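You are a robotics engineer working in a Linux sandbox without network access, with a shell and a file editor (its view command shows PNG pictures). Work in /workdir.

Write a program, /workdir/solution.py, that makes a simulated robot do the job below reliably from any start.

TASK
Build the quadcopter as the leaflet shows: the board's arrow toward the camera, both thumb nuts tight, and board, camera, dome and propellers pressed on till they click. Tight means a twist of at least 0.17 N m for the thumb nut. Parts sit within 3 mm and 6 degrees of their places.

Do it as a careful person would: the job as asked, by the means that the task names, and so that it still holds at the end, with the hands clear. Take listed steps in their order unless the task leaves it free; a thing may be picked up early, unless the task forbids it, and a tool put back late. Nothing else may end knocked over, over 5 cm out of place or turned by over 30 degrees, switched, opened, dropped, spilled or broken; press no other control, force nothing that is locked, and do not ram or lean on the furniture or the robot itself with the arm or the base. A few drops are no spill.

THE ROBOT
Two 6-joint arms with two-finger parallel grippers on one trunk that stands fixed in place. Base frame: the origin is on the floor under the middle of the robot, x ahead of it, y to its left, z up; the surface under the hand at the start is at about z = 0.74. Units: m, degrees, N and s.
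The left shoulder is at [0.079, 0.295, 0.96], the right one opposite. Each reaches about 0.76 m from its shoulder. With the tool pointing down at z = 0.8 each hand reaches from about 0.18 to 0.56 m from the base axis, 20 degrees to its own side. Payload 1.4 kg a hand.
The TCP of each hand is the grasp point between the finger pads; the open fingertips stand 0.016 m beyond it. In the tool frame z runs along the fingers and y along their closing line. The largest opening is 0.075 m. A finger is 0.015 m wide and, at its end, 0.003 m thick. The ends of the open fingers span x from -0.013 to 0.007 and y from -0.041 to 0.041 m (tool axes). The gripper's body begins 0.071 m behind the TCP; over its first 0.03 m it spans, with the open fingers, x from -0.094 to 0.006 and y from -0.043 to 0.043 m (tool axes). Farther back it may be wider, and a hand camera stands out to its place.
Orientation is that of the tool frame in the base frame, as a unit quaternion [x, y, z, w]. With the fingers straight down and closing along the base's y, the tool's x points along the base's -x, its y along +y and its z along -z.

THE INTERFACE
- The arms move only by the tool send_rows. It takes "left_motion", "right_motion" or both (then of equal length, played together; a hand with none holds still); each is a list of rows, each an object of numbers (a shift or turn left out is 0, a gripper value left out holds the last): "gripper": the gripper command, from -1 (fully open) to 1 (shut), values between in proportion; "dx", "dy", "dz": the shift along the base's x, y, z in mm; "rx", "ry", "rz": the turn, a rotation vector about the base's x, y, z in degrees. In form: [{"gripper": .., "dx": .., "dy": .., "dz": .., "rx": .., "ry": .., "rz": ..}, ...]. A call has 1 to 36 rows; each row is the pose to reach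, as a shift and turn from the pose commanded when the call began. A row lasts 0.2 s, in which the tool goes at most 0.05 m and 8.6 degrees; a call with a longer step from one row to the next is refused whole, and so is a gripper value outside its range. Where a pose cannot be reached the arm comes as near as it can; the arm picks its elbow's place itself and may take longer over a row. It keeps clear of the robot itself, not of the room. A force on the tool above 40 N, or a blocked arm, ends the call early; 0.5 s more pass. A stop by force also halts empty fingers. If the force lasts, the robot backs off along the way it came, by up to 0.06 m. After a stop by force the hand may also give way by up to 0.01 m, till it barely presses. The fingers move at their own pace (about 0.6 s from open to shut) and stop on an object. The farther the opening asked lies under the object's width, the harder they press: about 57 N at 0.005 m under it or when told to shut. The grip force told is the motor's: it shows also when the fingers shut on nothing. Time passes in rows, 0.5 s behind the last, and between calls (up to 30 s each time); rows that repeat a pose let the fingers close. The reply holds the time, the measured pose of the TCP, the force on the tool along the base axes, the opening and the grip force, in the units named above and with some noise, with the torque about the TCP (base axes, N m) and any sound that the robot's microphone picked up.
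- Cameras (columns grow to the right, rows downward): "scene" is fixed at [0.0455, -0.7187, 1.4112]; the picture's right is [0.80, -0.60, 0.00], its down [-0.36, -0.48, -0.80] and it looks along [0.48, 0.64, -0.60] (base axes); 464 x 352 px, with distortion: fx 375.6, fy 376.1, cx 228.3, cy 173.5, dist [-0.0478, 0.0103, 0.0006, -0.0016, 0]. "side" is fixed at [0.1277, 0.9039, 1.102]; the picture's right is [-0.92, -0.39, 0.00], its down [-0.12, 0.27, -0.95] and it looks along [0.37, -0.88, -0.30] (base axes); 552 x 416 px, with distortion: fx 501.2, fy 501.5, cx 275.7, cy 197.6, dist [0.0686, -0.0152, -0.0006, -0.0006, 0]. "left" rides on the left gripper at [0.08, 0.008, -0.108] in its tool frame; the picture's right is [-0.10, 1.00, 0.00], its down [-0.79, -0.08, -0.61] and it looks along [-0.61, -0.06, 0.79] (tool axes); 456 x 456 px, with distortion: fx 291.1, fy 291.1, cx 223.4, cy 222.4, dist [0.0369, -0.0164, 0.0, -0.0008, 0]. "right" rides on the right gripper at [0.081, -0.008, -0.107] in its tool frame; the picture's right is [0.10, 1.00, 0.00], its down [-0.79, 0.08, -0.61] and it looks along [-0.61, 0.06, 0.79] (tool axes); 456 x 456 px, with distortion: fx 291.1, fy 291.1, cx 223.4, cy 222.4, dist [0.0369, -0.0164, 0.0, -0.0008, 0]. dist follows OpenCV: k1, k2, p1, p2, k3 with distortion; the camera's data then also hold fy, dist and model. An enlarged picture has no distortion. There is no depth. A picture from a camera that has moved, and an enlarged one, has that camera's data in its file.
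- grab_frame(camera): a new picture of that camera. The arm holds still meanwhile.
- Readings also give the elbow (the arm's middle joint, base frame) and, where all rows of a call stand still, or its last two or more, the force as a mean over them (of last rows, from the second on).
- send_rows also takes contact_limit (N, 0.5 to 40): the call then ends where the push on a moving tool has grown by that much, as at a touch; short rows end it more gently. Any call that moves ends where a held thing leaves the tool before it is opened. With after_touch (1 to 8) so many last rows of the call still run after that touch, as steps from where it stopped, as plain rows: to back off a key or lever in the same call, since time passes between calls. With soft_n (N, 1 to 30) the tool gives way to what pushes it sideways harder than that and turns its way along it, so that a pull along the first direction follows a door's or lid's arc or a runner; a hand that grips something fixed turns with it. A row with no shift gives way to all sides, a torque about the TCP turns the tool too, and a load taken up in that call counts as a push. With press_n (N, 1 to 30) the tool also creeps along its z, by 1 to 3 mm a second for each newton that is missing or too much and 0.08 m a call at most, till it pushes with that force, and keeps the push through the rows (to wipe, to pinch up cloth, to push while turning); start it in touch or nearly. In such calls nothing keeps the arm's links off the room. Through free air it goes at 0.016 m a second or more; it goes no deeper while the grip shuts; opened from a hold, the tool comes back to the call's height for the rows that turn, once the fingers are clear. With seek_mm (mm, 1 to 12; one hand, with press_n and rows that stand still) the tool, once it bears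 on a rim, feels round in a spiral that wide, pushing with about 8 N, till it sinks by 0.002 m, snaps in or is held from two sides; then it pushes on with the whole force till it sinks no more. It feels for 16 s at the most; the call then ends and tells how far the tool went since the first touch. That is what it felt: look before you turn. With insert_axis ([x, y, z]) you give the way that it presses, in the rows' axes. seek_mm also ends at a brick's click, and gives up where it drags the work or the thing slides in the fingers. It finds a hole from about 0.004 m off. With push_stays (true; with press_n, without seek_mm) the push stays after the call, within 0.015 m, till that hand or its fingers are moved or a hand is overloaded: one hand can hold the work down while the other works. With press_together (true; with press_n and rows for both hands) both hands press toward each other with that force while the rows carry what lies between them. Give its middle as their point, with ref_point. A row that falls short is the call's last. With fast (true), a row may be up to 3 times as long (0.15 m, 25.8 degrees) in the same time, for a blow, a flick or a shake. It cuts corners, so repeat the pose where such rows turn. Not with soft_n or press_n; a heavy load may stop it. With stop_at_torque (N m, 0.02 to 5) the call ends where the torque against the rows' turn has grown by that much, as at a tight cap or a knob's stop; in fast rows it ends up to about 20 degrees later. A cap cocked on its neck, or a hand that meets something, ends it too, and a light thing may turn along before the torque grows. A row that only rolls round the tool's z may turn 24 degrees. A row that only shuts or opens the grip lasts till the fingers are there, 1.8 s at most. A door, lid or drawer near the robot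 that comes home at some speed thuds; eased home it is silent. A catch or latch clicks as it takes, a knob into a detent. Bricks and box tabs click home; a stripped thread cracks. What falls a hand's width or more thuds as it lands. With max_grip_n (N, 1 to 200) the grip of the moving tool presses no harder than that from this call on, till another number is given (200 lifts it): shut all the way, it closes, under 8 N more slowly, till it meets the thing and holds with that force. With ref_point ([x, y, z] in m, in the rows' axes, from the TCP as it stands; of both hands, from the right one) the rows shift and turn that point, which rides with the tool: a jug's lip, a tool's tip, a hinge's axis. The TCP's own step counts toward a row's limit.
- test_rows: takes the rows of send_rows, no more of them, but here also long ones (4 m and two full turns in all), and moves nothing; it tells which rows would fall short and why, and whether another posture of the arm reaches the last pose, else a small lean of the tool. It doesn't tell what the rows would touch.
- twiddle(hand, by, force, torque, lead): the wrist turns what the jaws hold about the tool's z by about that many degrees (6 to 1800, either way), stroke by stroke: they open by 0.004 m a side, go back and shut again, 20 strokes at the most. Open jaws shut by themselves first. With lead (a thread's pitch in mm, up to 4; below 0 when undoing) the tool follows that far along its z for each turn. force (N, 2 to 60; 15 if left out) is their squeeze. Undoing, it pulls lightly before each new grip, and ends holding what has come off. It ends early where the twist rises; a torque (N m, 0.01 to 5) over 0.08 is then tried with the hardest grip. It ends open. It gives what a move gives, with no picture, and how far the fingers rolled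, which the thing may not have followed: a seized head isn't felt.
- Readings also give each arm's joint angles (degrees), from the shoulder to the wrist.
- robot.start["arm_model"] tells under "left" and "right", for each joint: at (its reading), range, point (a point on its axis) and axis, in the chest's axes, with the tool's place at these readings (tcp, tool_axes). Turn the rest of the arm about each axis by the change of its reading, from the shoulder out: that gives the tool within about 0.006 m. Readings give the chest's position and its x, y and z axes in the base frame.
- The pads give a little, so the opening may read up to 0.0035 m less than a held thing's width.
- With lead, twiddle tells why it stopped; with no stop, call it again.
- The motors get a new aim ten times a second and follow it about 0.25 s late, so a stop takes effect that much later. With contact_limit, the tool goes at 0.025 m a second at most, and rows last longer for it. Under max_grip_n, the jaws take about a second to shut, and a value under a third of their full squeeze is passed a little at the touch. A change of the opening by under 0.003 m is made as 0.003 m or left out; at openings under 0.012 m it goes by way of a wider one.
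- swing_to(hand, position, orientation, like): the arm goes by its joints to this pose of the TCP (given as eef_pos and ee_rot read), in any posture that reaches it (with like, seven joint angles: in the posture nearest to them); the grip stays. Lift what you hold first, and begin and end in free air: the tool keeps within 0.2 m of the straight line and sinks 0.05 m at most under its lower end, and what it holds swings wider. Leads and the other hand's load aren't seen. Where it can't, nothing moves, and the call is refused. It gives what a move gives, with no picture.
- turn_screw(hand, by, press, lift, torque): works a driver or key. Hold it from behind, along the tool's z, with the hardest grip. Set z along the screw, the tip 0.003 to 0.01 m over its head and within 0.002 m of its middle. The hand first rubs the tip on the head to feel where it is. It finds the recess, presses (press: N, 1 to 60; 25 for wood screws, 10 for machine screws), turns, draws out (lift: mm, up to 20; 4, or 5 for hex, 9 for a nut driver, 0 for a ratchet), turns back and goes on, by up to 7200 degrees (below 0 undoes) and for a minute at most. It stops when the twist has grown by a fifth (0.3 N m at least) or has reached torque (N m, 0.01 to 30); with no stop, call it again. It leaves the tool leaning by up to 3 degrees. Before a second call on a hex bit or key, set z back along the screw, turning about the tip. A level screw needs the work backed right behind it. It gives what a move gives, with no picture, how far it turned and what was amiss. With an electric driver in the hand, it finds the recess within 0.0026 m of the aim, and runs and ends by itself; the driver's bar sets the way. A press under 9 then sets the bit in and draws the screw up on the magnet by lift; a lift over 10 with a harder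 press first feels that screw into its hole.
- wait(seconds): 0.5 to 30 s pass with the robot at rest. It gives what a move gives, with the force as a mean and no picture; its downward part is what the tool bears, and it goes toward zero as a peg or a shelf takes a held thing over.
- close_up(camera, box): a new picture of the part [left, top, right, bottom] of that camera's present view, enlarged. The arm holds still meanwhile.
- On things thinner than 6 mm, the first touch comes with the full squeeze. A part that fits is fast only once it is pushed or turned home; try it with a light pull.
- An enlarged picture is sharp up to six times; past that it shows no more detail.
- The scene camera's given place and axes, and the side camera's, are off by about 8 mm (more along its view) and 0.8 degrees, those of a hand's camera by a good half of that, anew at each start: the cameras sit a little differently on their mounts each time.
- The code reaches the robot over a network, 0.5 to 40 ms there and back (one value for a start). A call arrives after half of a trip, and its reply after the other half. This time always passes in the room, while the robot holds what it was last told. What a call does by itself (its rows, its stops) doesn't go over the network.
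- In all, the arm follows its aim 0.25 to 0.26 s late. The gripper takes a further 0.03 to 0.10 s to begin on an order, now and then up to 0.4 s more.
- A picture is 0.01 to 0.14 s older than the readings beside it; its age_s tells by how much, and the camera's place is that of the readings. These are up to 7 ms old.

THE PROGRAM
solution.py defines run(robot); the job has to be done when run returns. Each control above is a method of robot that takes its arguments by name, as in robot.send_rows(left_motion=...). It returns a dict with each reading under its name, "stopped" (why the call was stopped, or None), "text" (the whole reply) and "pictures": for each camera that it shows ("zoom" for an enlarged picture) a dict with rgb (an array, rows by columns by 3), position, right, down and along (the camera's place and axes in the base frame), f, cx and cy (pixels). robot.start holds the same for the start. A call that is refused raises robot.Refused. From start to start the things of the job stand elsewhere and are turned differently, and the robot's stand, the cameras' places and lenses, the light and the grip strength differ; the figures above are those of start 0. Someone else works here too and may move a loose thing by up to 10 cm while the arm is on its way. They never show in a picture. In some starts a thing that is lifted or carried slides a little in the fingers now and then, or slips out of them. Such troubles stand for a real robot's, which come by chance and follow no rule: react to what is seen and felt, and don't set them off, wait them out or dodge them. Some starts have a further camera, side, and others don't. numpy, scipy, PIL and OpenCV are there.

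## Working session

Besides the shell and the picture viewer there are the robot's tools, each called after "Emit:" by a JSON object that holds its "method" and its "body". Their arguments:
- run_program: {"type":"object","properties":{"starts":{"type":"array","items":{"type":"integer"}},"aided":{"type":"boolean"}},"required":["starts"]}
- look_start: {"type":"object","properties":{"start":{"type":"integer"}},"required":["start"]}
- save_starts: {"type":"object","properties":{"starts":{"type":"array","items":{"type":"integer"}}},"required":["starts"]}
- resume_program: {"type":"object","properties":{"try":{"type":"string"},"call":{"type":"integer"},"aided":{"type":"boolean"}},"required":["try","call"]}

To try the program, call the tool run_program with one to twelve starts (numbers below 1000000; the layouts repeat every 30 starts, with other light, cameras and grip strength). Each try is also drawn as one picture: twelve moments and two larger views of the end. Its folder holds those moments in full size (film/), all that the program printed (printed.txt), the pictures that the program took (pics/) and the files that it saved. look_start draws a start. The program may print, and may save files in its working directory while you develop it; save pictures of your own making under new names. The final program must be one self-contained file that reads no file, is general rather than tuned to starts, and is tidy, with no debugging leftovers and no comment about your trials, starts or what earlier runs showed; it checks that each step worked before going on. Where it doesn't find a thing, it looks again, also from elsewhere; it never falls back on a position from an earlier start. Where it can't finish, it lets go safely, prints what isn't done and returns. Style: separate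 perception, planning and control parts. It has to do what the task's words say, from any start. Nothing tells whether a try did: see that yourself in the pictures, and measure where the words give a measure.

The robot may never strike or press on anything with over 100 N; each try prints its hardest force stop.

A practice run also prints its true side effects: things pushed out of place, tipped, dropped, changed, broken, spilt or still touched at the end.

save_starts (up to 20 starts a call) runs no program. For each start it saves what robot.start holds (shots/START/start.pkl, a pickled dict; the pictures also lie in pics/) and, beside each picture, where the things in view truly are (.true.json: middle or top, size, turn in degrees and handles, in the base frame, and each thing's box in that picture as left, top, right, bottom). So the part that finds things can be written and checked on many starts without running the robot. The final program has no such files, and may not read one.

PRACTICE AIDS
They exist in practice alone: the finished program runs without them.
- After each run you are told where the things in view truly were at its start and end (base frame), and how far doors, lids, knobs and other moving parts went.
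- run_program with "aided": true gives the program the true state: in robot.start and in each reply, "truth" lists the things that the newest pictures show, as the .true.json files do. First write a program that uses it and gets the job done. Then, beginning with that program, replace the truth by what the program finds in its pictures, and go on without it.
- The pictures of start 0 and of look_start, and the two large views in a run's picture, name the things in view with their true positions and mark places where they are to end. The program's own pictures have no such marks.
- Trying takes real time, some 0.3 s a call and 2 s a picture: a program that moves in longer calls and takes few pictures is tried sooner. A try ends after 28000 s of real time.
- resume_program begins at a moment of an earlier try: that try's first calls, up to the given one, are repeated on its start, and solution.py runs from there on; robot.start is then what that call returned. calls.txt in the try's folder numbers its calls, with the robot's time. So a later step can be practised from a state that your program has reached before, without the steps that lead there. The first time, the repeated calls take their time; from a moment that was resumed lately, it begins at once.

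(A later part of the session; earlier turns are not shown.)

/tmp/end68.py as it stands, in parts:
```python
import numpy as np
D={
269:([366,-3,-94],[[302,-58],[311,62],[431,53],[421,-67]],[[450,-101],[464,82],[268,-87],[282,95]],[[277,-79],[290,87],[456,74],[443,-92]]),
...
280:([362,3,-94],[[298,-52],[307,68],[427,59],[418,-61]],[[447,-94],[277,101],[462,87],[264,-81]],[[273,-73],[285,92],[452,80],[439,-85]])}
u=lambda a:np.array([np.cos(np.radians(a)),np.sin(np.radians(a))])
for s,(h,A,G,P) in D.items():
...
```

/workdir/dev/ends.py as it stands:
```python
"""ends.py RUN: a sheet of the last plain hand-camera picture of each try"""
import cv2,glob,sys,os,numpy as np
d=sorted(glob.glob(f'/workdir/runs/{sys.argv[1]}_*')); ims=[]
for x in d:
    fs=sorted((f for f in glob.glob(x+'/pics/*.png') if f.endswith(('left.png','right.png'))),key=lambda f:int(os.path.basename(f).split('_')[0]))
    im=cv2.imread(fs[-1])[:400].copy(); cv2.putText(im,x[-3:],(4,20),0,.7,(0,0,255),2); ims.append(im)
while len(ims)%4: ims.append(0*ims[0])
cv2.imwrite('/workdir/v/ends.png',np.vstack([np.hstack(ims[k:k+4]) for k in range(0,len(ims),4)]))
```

Emit:
{"method": "run_program", "body": {"starts": [281,282,283,284,285,286,287,288,289,290,291,292]}}

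```text
start 281: the program ran to its end; ended at 1224 s after 1254 calls; force stops 0; side effects: none; picture: runs/073_start281/film.png
truly, at the start (base frame, m): quadcopter hub middle [0.467, -0.115, 0.773], turned -90.0 degrees; motor arm middle [0.269, -0.342, 0.765], turned -40.0 degrees; rotor guard middle [0.543, -0.354, 0.754], turned -87.0 degrees; motor arm middle [0.39, 0.107, 0.765], turned -179.0 degrees; rotor guard middle [0.577, 0.102, 0.754], turned -156.0 degrees; motor arm middle [0.266, 0.141, 0.765], turned 55.0 degrees; rotor guard middle [0.573, 0.24, 0.754], turned 97.0 degrees; motor arm middle [0.429, -0.377, 0.765], turned -77.0 degrees; rotor guard middle [0.553, -0.475, 0.754], turned -94.0 degrees; top plate middle [0.44, -0.25, 0.748], turned 0.0 degrees; flight battery middle [0.272, -0.215, 0.755], turned 159.0 degrees; kit propeller middle [0.311, -0.437, 0.748], turned -14.0 degrees; kit propeller middle [0.361, 0.002, 0.748], turned 166.0 degrees; kit propeller middle [0.472, 0.077, 0.748], turned -90.0 degrees; kit propeller middle [0.411, -0.503, 0.748], turned 7.0 degrees; control board middle [0.385, 0.226, 0.745], turned 156.0 degrees
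truly, at the end (base frame, m): quadcopter hub middle [0.349, 0.017, 0.773], turned -93.0 degrees; motor arm middle [0.286, -0.04, 0.766], turned -138.0 degrees; rotor guard middle [0.436, -0.079, 0.778], turned -47.0 degrees; motor arm middle [0.292, 0.08, 0.766], turned 132.0 degrees; rotor guard middle [0.252, -0.07, 0.778], turned -138.0 degrees; motor arm middle [0.412, 0.074, 0.766], turned 42.0 degrees; rotor guard middle [0.446, 0.103, 0.778], turned 41.0 degrees; motor arm middle [0.406, -0.046, 0.766], turned -48.0 degrees; rotor guard middle [0.262, 0.113, 0.778], turned 132.0 degrees; top plate middle [0.348, 0.017, 0.772], turned -93.0 degrees; flight battery middle [0.347, 0.017, 0.783], turned 87.0 degrees; kit propeller middle [0.261, -0.062, 0.791], turned 41.0 degrees; kit propeller middle [0.271, 0.105, 0.791], turned 132.0 degrees; kit propeller middle [0.437, 0.096, 0.791], turned 41.0 degrees; kit propeller middle [0.428, -0.071, 0.791], turned -47.0 degrees; control board middle [0.349, 0.017, 0.756], turned -93.0 degrees
Setback: the orange prop is not where it was.

start 282: the program ran to its end; ended at 1383 s after 1450 calls; force stops 0; side effects: none; picture: runs/073_start282/film.png
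truly, at the start (base frame, m): quadcopter hub middle [0.5, 0.035, 0.773], turned -90.0 degrees; motor arm middle [0.321, -0.16, 0.765], turned -117.0 degrees; rotor guard middle [0.609, -0.171, 0.754], turned -92.0 degrees; motor arm middle [0.458, 0.304, 0.765], turned -71.0 degrees; rotor guard middle [0.607, 0.203, 0.754], turned 105.0 degrees; motor arm middle [0.353, 0.409, 0.765], turned 9.0 degrees; rotor guard middle [0.579, 0.341, 0.754], turned 105.0 degrees; motor arm middle [0.437, -0.257, 0.765], turned 137.0 degrees; rotor guard middle [0.652, -0.346, 0.754], turned 141.0 degrees; top plate middle [0.465, -0.096, 0.748], turned -1.0 degrees; flight battery middle [0.288, 0.029, 0.755], turned -153.0 degrees; kit propeller middle [0.356, -0.023, 0.748], turned -90.0 degrees; kit propeller middle [0.458, 0.189, 0.748], turned -138.0 degrees; kit propeller middle [0.321, 0.309, 0.748], turned 60.0 degrees; kit propeller middle [0.437, -0.35, 0.748], turned 8.0 degrees; control board middle [0.37, 0.096, 0.745], turned -137.0 degrees
truly, at the end (base frame, m): quadcopter hub middle [0.37, -0.033, 0.773], turned -93.0 degrees; motor arm middle [0.307, -0.089, 0.766], turned -138.0 degrees; rotor guard middle [0.456, -0.13, 0.778], turned -49.0 degrees; motor arm middle [0.314, 0.03, 0.766], turned 132.0 degrees; rotor guard middle [0.283, 0.064, 0.778], turned 132.0 degrees; motor arm middle [0.433, 0.024, 0.766], turned 43.0 degrees; rotor guard middle [0.466, 0.054, 0.778], turned 43.0 degrees; motor arm middle [0.426, -0.096, 0.766], turned -49.0 degrees; rotor guard middle [0.273, -0.119, 0.778], turned -138.0 degrees; top plate middle [0.369, -0.033, 0.772], turned -93.0 degrees; flight battery middle [0.369, -0.033, 0.783], turned -93.0 degrees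; kit propeller middle [0.457, 0.046, 0.791], turned 42.0 degrees; kit propeller middle [0.292, 0.055, 0.791], turned 133.0 degrees; kit propeller middle [0.282, -0.111, 0.791], turned 40.0 degrees; kit propeller middle [0.448, -0.121, 0.791], turned -48.0 degrees; control board middle [0.37, -0.033, 0.756], turned -94.0 degrees

start 283: the program ran to its end; ended at 1278 s after 1338 calls; force stops 0; side effects: none; picture: runs/073_start283/film.png
truly, at the start (base frame, m): quadcopter hub middle [0.533, 0.03, 0.773], turned -92.0 degrees; motor arm middle [0.32, -0.214, 0.765], turned 142.0 degrees; rotor guard middle [0.632, -0.156, 0.754], turned -85.0 degrees; motor arm middle [0.366, 0.087, 0.765], turned 47.0 degrees; rotor guard middle [0.596, 0.194, 0.754], turned 71.0 degrees; motor arm middle [0.46, 0.3, 0.765], turned -132.0 degrees; rotor guard middle [0.703, 0.355, 0.754], turned 90.0 degrees; motor arm middle [0.441, -0.24, 0.765], turned -97.0 degrees; rotor guard middle [0.583, -0.289, 0.754], turned -70.0 degrees; top plate middle [0.459, -0.12, 0.748], turned -3.0 degrees; flight battery middle [0.331, 0.336, 0.755], turned 5.0 degrees; kit propeller middle [0.356, -0.334, 0.748], turned 99.0 degrees; kit propeller middle [0.546, 0.411, 0.748], turned 12.0 degrees; kit propeller middle [0.324, 0.422, 0.748], turned -178.0 degrees; kit propeller middle [0.446, -0.361, 0.748], turned 9.0 degrees; control board middle [0.435, 0.209, 0.745], turned -91.0 degrees
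truly, at the end (base frame, m): quadcopter hub middle [0.371, 0.023, 0.773], turned -97.0 degrees; motor arm middle [0.305, -0.03, 0.766], turned -141.0 degrees; rotor guard middle [0.271, -0.057, 0.778], turned -141.0 degrees; motor arm middle [0.319, 0.089, 0.766], turned 129.0 degrees; rotor guard middle [0.29, 0.124, 0.778], turned 131.0 degrees; motor arm middle [0.438, 0.076, 0.766], turned 39.0 degrees; rotor guard middle [0.473, 0.103, 0.778], turned 38.0 degrees; motor arm middle [0.425, -0.043, 0.766], turned -50.0 degrees; rotor guard middle [0.453, -0.077, 0.778], turned -50.0 degrees; top plate middle [0.372, 0.023, 0.772], turned 83.0 degrees; flight battery middle [0.371, 0.023, 0.783], turned -97.0 degrees; kit propeller middle [0.28, -0.05, 0.791], turned 38.0 degrees; kit propeller middle [0.298, 0.115, 0.791], turned -49.0 degrees; kit propeller middle [0.464, 0.096, 0.791], turned -142.0 degrees; kit propeller middle [0.445, -0.068, 0.791], turned -49.0 degrees; control board middle [0.371, 0.023, 0.756], turned -97.0 degrees

start 284: the program ran to its end; ended at 1266 s after 1312 calls; force stops 0; side effects: none; picture: runs/073_start284/film.png
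truly, at the start (base frame, m): quadcopter hub middle [0.446, -0.012, 0.773], turned -94.0 degrees; motor arm middle [0.291, -0.377, 0.765], turned 97.0 degrees; rotor guard middle [0.525, -0.268, 0.754], turned -89.0 degrees; motor arm middle [0.404, 0.107, 0.765], turned -5.0 degrees; rotor guard middle [0.536, 0.214, 0.754], turned 83.0 degrees; motor arm middle [0.396, 0.253, 0.765], turned 90.0 degrees; rotor guard middle [0.524, 0.347, 0.754], turned 79.0 degrees; motor arm middle [0.416, -0.277, 0.765], turned -95.0 degrees; rotor guard middle [0.594, -0.379, 0.754], turned 91.0 degrees; top plate middle [0.44, -0.15, 0.748], turned 0.0 degrees; flight battery middle [0.267, -0.026, 0.755], turned -55.0 degrees; kit propeller middle [0.317, -0.209, 0.748], turned -81.0 degrees; kit propeller middle [0.293, 0.259, 0.748], turned 82.0 degrees; kit propeller middle [0.352, 0.364, 0.748], turned -9.0 degrees; kit propeller middle [0.49, -0.391, 0.748], turned -73.0 degrees; control board middle [0.502, 0.104, 0.745], turned -104.0 degrees
truly, at the end (base frame, m): quadcopter hub middle [0.355, -0.002, 0.773], turned -89.0 degrees; motor arm middle [0.296, -0.063, 0.766], turned -134.0 degrees; rotor guard middle [0.448, -0.093, 0.778], turned -44.0 degrees; motor arm middle [0.295, 0.057, 0.766], turned 135.0 degrees; rotor guard middle [0.264, 0.089, 0.778], turned 135.0 degrees; motor arm middle [0.416, 0.058, 0.766], turned 45.0 degrees; rotor guard middle [0.447, 0.089, 0.778], turned 45.0 degrees; motor arm middle [0.417, -0.062, 0.766], turned -44.0 degrees; rotor guard middle [0.266, -0.096, 0.778], turned -133.0 degrees; top plate middle [0.355, -0.003, 0.772], turned -89.0 degrees; flight battery middle [0.355, -0.003, 0.783], turned -89.0 degrees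; kit propeller middle [0.274, -0.087, 0.791], turned -134.0 degrees; kit propeller middle [0.272, 0.08, 0.791], turned 136.0 degrees; kit propeller middle [0.439, 0.081, 0.791], turned 44.0 degrees; kit propeller middle [0.44, -0.085, 0.791], turned -43.0 degrees; control board middle [0.355, -0.002, 0.756], turned -90.0 degrees

start 285: the program ran to its end; ended at 1324 s after 1329 calls; force stops 0; side effects: none; picture: runs/073_start285/film.png
truly, at the start (base frame, m): quadcopter hub middle [0.54, -0.061, 0.773], turned 77.0 degrees; motor arm middle [0.351, -0.306, 0.765], turned 115.0 degrees; rotor guard middle [0.585, -0.292, 0.754], turned -90.0 degrees; motor arm middle [0.367, 0.088, 0.765], turned 162.0 degrees; rotor guard middle [0.574, 0.165, 0.754], turned 2.0 degrees; motor arm middle [0.484, 0.213, 0.765], turned 91.0 degrees; rotor guard middle [0.58, 0.291, 0.754], turned 90.0 degrees; motor arm middle [0.443, -0.328, 0.765], turned -85.0 degrees; rotor guard middle [0.773, -0.375, 0.754], turned -158.0 degrees; top plate middle [0.49, -0.2, 0.748], turned 0.0 degrees; flight battery middle [0.525, 0.064, 0.755], turned -84.0 degrees; kit propeller middle [0.421, -0.431, 0.748], turned -1.0 degrees; kit propeller middle [0.333, 0.23, 0.748], turned -171.0 degrees; kit propeller middle [0.418, 0.311, 0.748], turned -9.0 degrees; kit propeller middle [0.327, -0.179, 0.748], turned -57.0 degrees; control board middle [0.31, -0.058, 0.745], turned -109.0 degrees
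truly, at the end (base frame, m): quadcopter hub middle [0.38, 0.031, 0.773], turned -94.0 degrees; motor arm middle [0.316, -0.025, 0.766], turned -139.0 degrees; rotor guard middle [0.466, -0.065, 0.778], turned -48.0 degrees; motor arm middle [0.323, 0.095, 0.766], turned 132.0 degrees; rotor guard middle [0.282, -0.054, 0.778], turned -139.0 degrees; motor arm middle [0.443, 0.088, 0.766], turned 42.0 degrees; rotor guard middle [0.477, 0.117, 0.778], turned 42.0 degrees; motor arm middle [0.436, -0.032, 0.766], turned -48.0 degrees; rotor guard middle [0.293, 0.128, 0.778], turned 132.0 degrees; top plate middle [0.379, 0.032, 0.772], turned 86.0 degrees; flight battery middle [0.379, 0.031, 0.783], turned -94.0 degrees; kit propeller middle [0.291, -0.046, 0.791], turned 41.0 degrees; kit propeller middle [0.301, 0.119, 0.791], turned 133.0 degrees; kit propeller middle [0.468, 0.109, 0.791], turned 41.0 degrees; kit propeller middle [0.458, -0.056, 0.791], turned -47.0 degrees; control board middle [0.38, 0.031, 0.756], turned -93.0 degrees
Setback: the right hand was stopped.

start 286: the program ran to its end; ended at 1366 s after 1358 calls; force stops 1, the hardest at 40 N; side effects: none; picture: runs/073_start286/film.png
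truly, at the start (base frame, m): quadcopter hub middle [0.502, 0.109, 0.773], turned -78.0 degrees; motor arm middle [0.333, -0.18, 0.765], turned -67.0 degrees; rotor guard middle [0.608, -0.11, 0.754], turned -91.0 degrees; motor arm middle [0.338, 0.349, 0.765], turned -65.0 degrees; rotor guard middle [0.587, 0.311, 0.754], turned 90.0 degrees; motor arm middle [0.468, 0.385, 0.765], turned 115.0 degrees; rotor guard middle [0.615, 0.443, 0.754], turned 82.0 degrees; motor arm middle [0.421, -0.173, 0.765], turned -77.0 degrees; rotor guard middle [0.688, -0.249, 0.754], turned 96.0 degrees; top plate middle [0.482, -0.046, 0.748], turned 0.0 degrees; flight battery middle [0.335, 0.221, 0.755], turned -114.0 degrees; kit propeller middle [0.428, -0.292, 0.748], turned -22.0 degrees; kit propeller middle [0.563, 0.232, 0.748], turned -8.0 degrees; kit propeller middle [0.423, 0.485, 0.748], turned 4.0 degrees; kit propeller middle [0.528, -0.211, 0.748], turned -7.0 degrees; control board middle [0.664, 0.103, 0.745], turned -168.0 degrees
truly, at the end (base frame, m): quadcopter hub middle [0.361, 0.037, 0.773], turned -96.0 degrees; motor arm middle [0.296, -0.017, 0.766], turned -140.0 degrees; rotor guard middle [0.443, -0.064, 0.778], turned -51.0 degrees; motor arm middle [0.308, 0.103, 0.766], turned 129.0 degrees; rotor guard middle [0.462, 0.119, 0.778], turned 39.0 degrees; motor arm middle [0.427, 0.091, 0.766], turned 39.0 degrees; rotor guard middle [0.28, 0.138, 0.778], turned 129.0 degrees; motor arm middle [0.415, -0.029, 0.766], turned -51.0 degrees; rotor guard middle [0.261, -0.046, 0.778], turned -140.0 degrees; top plate middle [0.361, 0.038, 0.772], turned 84.0 degrees; flight battery middle [0.361, 0.038, 0.783], turned -96.0 degrees;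 kit propeller middle [0.271, -0.038, 0.791], turned -141.0 degrees; kit propeller middle [0.435, -0.055, 0.791], turned -51.0 degrees; kit propeller middle [0.453, 0.111, 0.791], turned 37.0 degrees; kit propeller middle [0.287, 0.128, 0.791], turned -49.0 degrees; control board middle [0.361, 0.037, 0.756], turned -96.0 degrees
Setback: the green board does not click.

start 287: the program ran to its end; ended at 1262 s after 1297 calls; force stops 0; side effects: none; picture: runs/073_start287/film.png
truly, at the start (base frame, m): quadcopter hub middle [0.5, -0.015, 0.773], turned -90.0 degrees; motor arm middle [0.329, -0.239, 0.765], turned -151.0 degrees; rotor guard middle [0.62, -0.234, 0.754], turned -77.0 degrees; motor arm middle [0.397, 0.229, 0.765], turned 78.0 degrees; rotor guard middle [0.594, 0.22, 0.754], turned 87.0 degrees; motor arm middle [0.469, 0.22, 0.765], turned 91.0 degrees; rotor guard middle [0.609, 0.346, 0.754], turned 75.0 degrees; motor arm middle [0.466, -0.274, 0.765], turned 97.0 degrees; rotor guard middle [0.641, -0.38, 0.754], turned 128.0 degrees; top plate middle [0.49, -0.15, 0.748], turned 0.0 degrees; flight battery middle [0.536, 0.112, 0.755], turned 120.0 degrees; kit propeller middle [0.297, -0.019, 0.748], turned -103.0 degrees; kit propeller middle [0.46, 0.359, 0.748], turned 27.0 degrees; kit propeller middle [0.323, 0.29, 0.748], turned 88.0 degrees; kit propeller middle [0.372, -0.344, 0.748], turned 19.0 degrees; control board middle [0.309, 0.172, 0.745], turned -79.0 degrees
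truly, at the end (base frame, m): quadcopter hub middle [0.362, -0.045, 0.773], turned -92.0 degrees; motor arm middle [0.3, -0.103, 0.766], turned -136.0 degrees; rotor guard middle [0.451, -0.139, 0.778], turned -47.0 degrees; motor arm middle [0.304, 0.017, 0.766], turned 134.0 degrees; rotor guard middle [0.458, 0.043, 0.778], turned 41.0 degrees; motor arm middle [0.424, 0.013, 0.766], turned 42.0 degrees; rotor guard middle [0.272, 0.049, 0.778], turned 134.0 degrees; motor arm middle [0.42, -0.106, 0.766], turned -46.0 degrees; rotor guard middle [0.268, -0.135, 0.778], turned -136.0 degrees; top plate middle [0.362, -0.045, 0.772], turned -92.0 degrees; flight battery middle [0.361, -0.045, 0.783], turned 88.0 degrees; kit propeller middle [0.449, 0.035, 0.791], turned -138.0 degrees; kit propeller middle [0.281, 0.041, 0.791], turned -46.0 degrees; kit propeller middle [0.277, -0.126, 0.791], turned -137.0 degrees; kit propeller middle [0.443, -0.13, 0.791], turned -45.0 degrees; control board middle [0.362, -0.045, 0.756], turned -92.0 degrees
Setback: the orange prop is not where it was.

start 288: the program ran to its end; ended at 1374 s after 1431 calls; force stops 0; side effects: none; picture: runs/073_start288/film.png
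truly, at the start (base frame, m): quadcopter hub middle [0.475, 0.105, 0.773], turned -100.0 degrees; motor arm middle [0.456, -0.187, 0.765], turned -152.0 degrees; rotor guard middle [0.615, -0.118, 0.754], turned -180.0 degrees; motor arm middle [0.42, 0.252, 0.765], turned 1.0 degrees; rotor guard middle [0.587, 0.308, 0.754], turned 91.0 degrees; motor arm middle [0.314, 0.176, 0.765], turned 97.0 degrees; rotor guard middle [0.576, 0.447, 0.754], turned 101.0 degrees; motor arm middle [0.32, -0.169, 0.765], turned -120.0 degrees; rotor guard middle [0.653, -0.255, 0.754], turned -10.0 degrees; top plate middle [0.486, -0.051, 0.748], turned -4.0 degrees; flight battery middle [0.612, 0.164, 0.755], turned -145.0 degrees; kit propeller middle [0.317, 0.036, 0.748], turned -176.0 degrees; kit propeller middle [0.429, 0.334, 0.748], turned 146.0 degrees; kit propeller middle [0.711, 0.354, 0.748], turned 69.0 degrees; kit propeller middle [0.386, -0.297, 0.748], turned -163.0 degrees; control board middle [0.338, -0.02, 0.745], turned -178.0 degrees
truly, at the end (base frame, m): quadcopter hub middle [0.368, -0.001, 0.773], turned -90.0 degrees; motor arm middle [0.309, -0.061, 0.766], turned -135.0 degrees; rotor guard middle [0.276, 0.09, 0.778], turned 136.0 degrees; motor arm middle [0.308, 0.059, 0.766], turned 135.0 degrees; rotor guard middle [0.459, 0.092, 0.778], turned 46.0 degrees; motor arm middle [0.428, 0.06, 0.766], turned 45.0 degrees; rotor guard middle [0.278, -0.093, 0.778], turned -135.0 degrees; motor arm middle [0.429, -0.061, 0.766], turned -46.0 degrees; rotor guard middle [0.46, -0.092, 0.778], turned -45.0 degrees; top plate middle [0.369, -0.001, 0.772], turned -90.0 degrees; flight battery middle [0.369, -0.001, 0.783], turned -90.0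 degrees; kit propeller middle [0.451, 0.083, 0.791], turned -135.0 degrees; kit propeller middle [0.285, 0.082, 0.791], turned 136.0 degrees; kit propeller middle [0.286, -0.085, 0.791], turned 44.0 degrees; kit propeller middle [0.451, -0.084, 0.791], turned 136.0 degrees; control board middle [0.368, -0.001, 0.756], turned -90.0 degrees
Setback: there is no room for the teal battery.

start 289: the program ran to its end; ended at 1348 s after 1399 calls; force stops 0; side effects: none; picture: runs/073_start289/film.png
truly, at the start (base frame, m): quadcopter hub middle [0.505, -0.065, 0.773], turned -93.0 degrees; motor arm middle [0.354, -0.286, 0.765], turned -16.0 degrees; rotor guard middle [0.624, -0.293, 0.754], turned -90.0 degrees; motor arm middle [0.353, 0.166, 0.765], turned 113.0 degrees; rotor guard middle [0.606, 0.083, 0.754], turned 97.0 degrees; motor arm middle [0.473, 0.178, 0.765], turned 99.0 degrees; rotor guard middle [0.598, 0.232, 0.754], turned 111.0 degrees; motor arm middle [0.458, -0.325, 0.765], turned -96.0 degrees; rotor guard middle [0.619, -0.412, 0.754], turned -178.0 degrees; top plate middle [0.49, -0.2, 0.748], turned 0.0 degrees; flight battery middle [0.337, 0.041, 0.755], turned 90.0 degrees; kit propeller middle [0.436, -0.408, 0.748], turned -4.0 degrees; kit propeller middle [0.472, 0.305, 0.748], turned 65.0 degrees; kit propeller middle [0.342, 0.309, 0.748], turned -178.0 degrees; kit propeller middle [0.431, -0.464, 0.748], turned -1.0 degrees; control board middle [0.386, -0.095, 0.745], turned -121.0 degrees
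truly, at the end (base frame, m): quadcopter hub middle [0.361, -0.037, 0.773], turned -94.0 degrees; motor arm middle [0.296, -0.092, 0.766], turned -139.0 degrees; rotor guard middle [0.446, -0.133, 0.778], turned -48.0 degrees; motor arm middle [0.305, 0.027, 0.766], turned 132.0 degrees; rotor guard middle [0.459, 0.048, 0.778], turned 40.0 degrees; motor arm middle [0.425, 0.019, 0.766], turned 40.0 degrees; rotor guard middle [0.275, 0.061, 0.778], turned 132.0 degrees; motor arm middle [0.416, -0.1, 0.766], turned -48.0 degrees; rotor guard middle [0.263, -0.121, 0.778], turned -139.0 degrees; top plate middle [0.36, -0.037, 0.772], turned -94.0 degrees; flight battery middle [0.359, -0.036, 0.783], turned 86.0 degrees; kit propeller middle [0.271, -0.114, 0.791], turned 40.0 degrees; kit propeller middle [0.283, 0.052, 0.791], turned 133.0 degrees; kit propeller middle [0.45, 0.04, 0.791], turned 40.0 degrees; kit propeller middle [0.438, -0.125, 0.791], turned -47.0 degrees; control board middle [0.361, -0.037, 0.756], turned -94.0 degrees

start 290: the program ran to its end; ended at 1230 s after 1233 calls; force stops 0; side effects: none; picture: runs/073_start290/film.png
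truly, at the start (base frame, m): quadcopter hub middle [0.481, -0.005, 0.773], turned -81.0 degrees; motor arm middle [0.376, -0.275, 0.765], turned -91.0 degrees; rotor guard middle [0.603, -0.202, 0.754], turned -108.0 degrees; motor arm middle [0.406, 0.201, 0.765], turned -108.0 degrees; rotor guard middle [0.59, 0.215, 0.754], turned 86.0 degrees; motor arm middle [0.3, 0.259, 0.765], turned 95.0 degrees; rotor guard middle [0.55, 0.35, 0.754], turned 80.0 degrees; motor arm middle [0.462, -0.29, 0.765], turned -66.0 degrees; rotor guard middle [0.714, -0.379, 0.754], turned 24.0 degrees; top plate middle [0.465, -0.16, 0.748], turned -2.0 degrees; flight battery middle [0.616, 0.094, 0.755], turned -170.0 degrees; kit propeller middle [0.363, -0.398, 0.748], turned -110.0 degrees; kit propeller middle [0.49, 0.226, 0.748], turned 106.0 degrees; kit propeller middle [0.419, 0.358, 0.748], turned 168.0 degrees; kit propeller middle [0.481, -0.399, 0.748], turned -34.0 degrees; control board middle [0.3, -0.077, 0.745], turned -101.0 degrees
truly, at the end (base frame, m): quadcopter hub middle [0.371, -0.043, 0.773], turned -94.0 degrees; motor arm middle [0.306, -0.099, 0.766], turned -139.0 degrees; rotor guard middle [0.455, -0.142, 0.778], turned -49.0 degrees; motor arm middle [0.317, 0.022, 0.766], turned 129.0 degrees; rotor guard middle [0.289, 0.056, 0.778], turned 129.0 degrees; motor arm middle [0.437, 0.012, 0.766], turned 40.0 degrees; rotor guard middle [0.471, 0.04, 0.778], turned 40.0 degrees; motor arm middle [0.426, -0.108, 0.766], turned -50.0 degrees; rotor guard middle [0.272, -0.128, 0.778], turned -139.0 degrees; top plate middle [0.371, -0.043, 0.772], turned -95.0 degrees; flight battery middle [0.37, -0.042, 0.783], turned 86.0 degrees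; kit propeller middle [0.282, -0.12, 0.791], turned -140.0 degrees; kit propeller middle [0.296, 0.047, 0.791], turned 130.0 degrees; kit propeller middle [0.462, 0.032, 0.791], turned 39.0 degrees; kit propeller middle [0.447, -0.133, 0.791], turned -48.0 degrees; control board middle [0.371, -0.043, 0.756], turned -94.0 degrees
Setback: there is no room for the yellow guard.

start 291: the program ran to its end; ended at 1334 s after 1341 calls; force stops 0; side effects: none; picture: runs/073_start291/film.png
truly, at the start (base frame, m): quadcopter hub middle [0.453, 0.031, 0.773], turned -90.0 degrees; motor arm middle [0.327, -0.192, 0.765], turned -84.0 degrees; rotor guard middle [0.543, -0.24, 0.754], turned -89.0 degrees; motor arm middle [0.3, 0.176, 0.765], turned 4.0 degrees; rotor guard middle [0.541, 0.209, 0.754], turned 87.0 degrees; motor arm middle [0.401, 0.212, 0.765], turned 96.0 degrees; rotor guard middle [0.531, 0.349, 0.754], turned -96.0 degrees; motor arm middle [0.437, -0.281, 0.765], turned -91.0 degrees; rotor guard middle [0.61, -0.38, 0.754], turned 148.0 degrees; top plate middle [0.456, -0.112, 0.748], turned 13.0 degrees; flight battery middle [0.234, 0.091, 0.755], turned -152.0 degrees; kit propeller middle [0.312, -0.357, 0.748], turned 70.0 degrees; kit propeller middle [0.404, 0.307, 0.748], turned -7.0 degrees; kit propeller middle [0.271, 0.338, 0.748], turned 179.0 degrees; kit propeller middle [0.459, -0.394, 0.748], turned 4.0 degrees; control board middle [0.578, 0.048, 0.745], turned 175.0 degrees
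truly, at the end (base frame, m): quadcopter hub middle [0.355, 0.003, 0.773], turned -93.0 degrees; motor arm middle [0.292, -0.055, 0.766], turned -137.0 degrees; rotor guard middle [0.26, -0.086, 0.778], turned -137.0 degrees; motor arm middle [0.297, 0.065, 0.766], turned 133.0 degrees; rotor guard middle [0.45, 0.09, 0.778], turned 43.0 degrees; motor arm middle [0.417, 0.06, 0.766], turned 43.0 degrees; rotor guard middle [0.267, 0.098, 0.778], turned 133.0 degrees; motor arm middle [0.412, -0.06, 0.766], turned -47.0 degrees; rotor guard middle [0.443, -0.092, 0.778], turned -47.0 degrees; top plate middle [0.354, 0.002, 0.772], turned 87.0 degrees; flight battery middle [0.354, 0.003, 0.783], turned -92.0 degrees; kit propeller middle [0.268, -0.077, 0.791], turned 42.0 degrees; kit propeller middle [0.275, 0.089, 0.791], turned -46.0 degrees; kit propeller middle [0.441, 0.082, 0.791], turned -138.0 degrees; kit propeller middle [0.434, -0.084, 0.791], turned -46.0 degrees; control board middle [0.355, 0.003, 0.756], turned -93.0 degrees
Setback: the purple nut is not held as it should be.
Setback: the right hand was stopped.
Setback: the yellow guard is not where it was.
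Setback: the right hand was stopped on its way.
Setback: there is no room for the yellow guard.

start 292: the program ran to its end; ended at 1304 s after 1336 calls; force stops 0; side effects: none; picture: runs/073_start292/film.png
truly, at the start (base frame, m): quadcopter hub middle [0.5, -0.065, 0.773], turned -90.0 degrees; motor arm middle [0.348, -0.24, 0.765], turned 141.0 degrees; rotor guard middle [0.659, -0.271, 0.754], turned -68.0 degrees; motor arm middle [0.4, 0.167, 0.765], turned 67.0 degrees; rotor guard middle [0.515, 0.169, 0.754], turned 87.0 degrees; motor arm middle [0.618, 0.006, 0.765], turned 69.0 degrees; rotor guard middle [0.533, 0.306, 0.754], turned 92.0 degrees; motor arm middle [0.486, -0.318, 0.765], turned -83.0 degrees; rotor guard middle [0.641, -0.402, 0.754], turned -88.0 degrees; top plate middle [0.49, -0.2, 0.748], turned 0.0 degrees; flight battery middle [0.3, -0.052, 0.755], turned 2.0 degrees; kit propeller middle [0.451, -0.434, 0.748], turned 14.0 degrees; kit propeller middle [0.42, 0.308, 0.748], turned 111.0 degrees; kit propeller middle [0.305, 0.109, 0.748], turned -89.0 degrees; kit propeller middle [0.301, -0.361, 0.748], turned -27.0 degrees; control board middle [0.336, 0.299, 0.745], turned 123.0 degrees
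truly, at the end (base frame, m): quadcopter hub middle [0.369, -0.036, 0.773], turned -87.0 degrees; motor arm middle [0.312, -0.099, 0.766], turned -131.0 degrees; rotor guard middle [0.465, -0.123, 0.778], turned -42.0 degrees; motor arm middle [0.306, 0.021, 0.766], turned 138.0 degrees; rotor guard middle [0.283, -0.133, 0.778], turned -132.0 degrees; motor arm middle [0.426, 0.027, 0.766], turned 48.0 degrees; rotor guard middle [0.457, 0.06, 0.778], turned 48.0 degrees; motor arm middle [0.432, -0.093, 0.766], turned -42.0 degrees; rotor guard middle [0.273, 0.051, 0.778], turned 138.0 degrees; top plate middle [0.369, -0.036, 0.772], turned -88.0 degrees; flight battery middle [0.369, -0.035, 0.783], turned 92.0 degrees; kit propeller middle [0.291, -0.124, 0.791], turned 48.0 degrees; kit propeller middle [0.282, 0.043, 0.791], turned 139.0 degrees; kit propeller middle [0.448, 0.051, 0.791], turned 47.0 degrees; kit propeller middle [0.456, -0.115, 0.791], turned -41.0 degrees; control board middle [0.369, -0.036, 0.756], turned -88.0 degrees
```

```bash
cd /workdir; python3 - <<'E'
s=open('/tmp/end68.py').read()
D='''D={
281:([349,17,-93],[[286,-40],[292,80],[412,74],[406,-46]],[[436,-79],[252,-70],[446,103],[262,113]],[[261,-62],[271,105],[437,96],[428,-71]]),
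282:([370,-33,-93],[[307,-89],[314,30],[433,24],[426,-96]],[[456,-130],[283,64],[466,54],[273,-119]],[[457,46],[292,55],[282,-111],[448,-121]]),
283:([371,23,-97],[[305,-30],[319,89],[438,76],[425,-43]],[[271,-57],[290,124],[473,103],[453,-77]],[[280,-50],[298,115],[464,96],[445,-68]]),
284:([355,-2,-89],[[296,-63],[295,57],[416,58],[417,-62]],[[448,-93],[264,89],[447,89],[266,-96]],[[274,-87],[272,80],[439,81],[440,-85]]),
285:([380,31,-94],[[316,-25],[323,95],[443,88],[436,-32]],[[466,-65],[282,-54],[477,117],[293,128]],[[291,-46],[301,119],[468,109],[458,-56]]),
286:([361,37,-96],[[296,-17],[308,103],[427,91],[415,-29]],[[443,-64],[462,119],[280,138],[261,-46]],[[271,-38],[435,-55],[453,111],[287,128]]),
287:([362,-45,-92],[[300,-103],[304,17],[424,13],[420,-106]],[[451,-139],[458,43],[272,49],[268,-135]],[[449,35],[281,41],[277,-126],[443,-130]]),
288:([368,-1,-90],[[309,-61],[308,59],[428,60],[429,-61]],[[276,90],[459,92],[278,-93],[460,-92]],[[451,83],[285,82],[286,-85],[451,-84]]),
289:([361,-37,-94],[[296,-92],[305,27],[425,19],[416,-100]],[[446,-133],[459,48],[275,61],[263,-121]],[[271,-114],[283,52],[450,40],[438,-125]]),
290:([371,-43,-94],[[306,-99],[317,22],[437,12],[426,-108]],[[455,-142],[289,56],[471,40],[272,-128]],[[282,-120],[296,47],[462,32],[447,-133]]),
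291:([355,3,-93],[[292,-55],[297,65],[417,60],[412,-60]],[[260,-86],[450,90],[267,98],[443,-92]],[[268,-77],[275,89],[441,82],[434,-84]]),
292:([369,-36,-87],[[312,-99],[306,21],[426,27],[432,-93]],[[465,-123],[283,-133],[457,60],[273,51]],[[291,-124],[282,43],[448,51],[456,-115]])}
'''
exec('import numpy as np\n'+D+s[s.index('u=lambda'):])
E
python3 dev/ends.py 073
```

```text
281 a+0.2 p-0.2 g+0.4 | a+0.2 p-0.2 g-1.0 | a+0.2 p-0.9 g+0.4 | a+0.2 p-0.2 g-0.3
282 a-0.5 p-0.9 g-1.0 | a+0.2 p+0.5 g+0.4 | a-0.5 p-0.9 g-0.3 | a-0.5 p-0.9 g-1.0
283 a+1.9 p+2.3 g+3.1 | a+0.5 p+0.3 g+0.2 | a+0.3 p+0.9 g+1.6 | a+1.1 p+1.5 g+1.5
284 a-0.1 p-0.7 g-0.9 | a-2.2 p-2.8 g-3.0 | a-0.8 p-1.3 g-2.2 | a-0.1 p+0.8 g+1.3
285 a+0.9 p+1.8 g+1.9 | a+1.7 p+1.1 g+1.3 | a+1.0 p+1.9 g+2.0 | a+0.3 p-0.3 g-0.1
286 a+0.4 p-0.4 g+0.2 | a+0.4 p-0.4 g+0.2 | a-0.3 p+0.2 g-0.6 | a+1.1 p+1.6 g+1.6
287 a+0.8 p+1.3 g+1.0 | a+0.1 p-0.8 g-1.1 | a+0.1 p+0.6 g+1.7 | a+0.1 p+1.3 g+1.7
288 a+0.7 p-0.0 g+0.7 | a+0.7 p+0.7 g+1.4 | a+0.0 p+0.0 g+0.7 | a+0.7 p+1.4 g+1.4
289 a+0.2 p+0.4 g+1.2 | a+0.3 p-0.3 g-0.1 | a+0.3 p+0.5 g+0.6 | a-1.1 p-0.9 g-0.9
290 a-1.1 p-1.7 g-1.6 | a-1.8 p-3.1 g-3.0 | a-1.9 p-2.4 g-3.1 | a-0.4 p-0.3 g-0.8
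291 a+0.2 p+0.5 g+1.8 | a+0.9 p+1.2 g+1.1 | a+1.6 p+1.9 g+1.8 | a+0.9 p+1.2 g+2.6
292 a-0.2 p-0.5 g-0.4 | a-0.2 p-0.5 g-1.2 | a-0.2 p-0.5 g-0.4 | a-0.2 p+0.9 g+1.0
```

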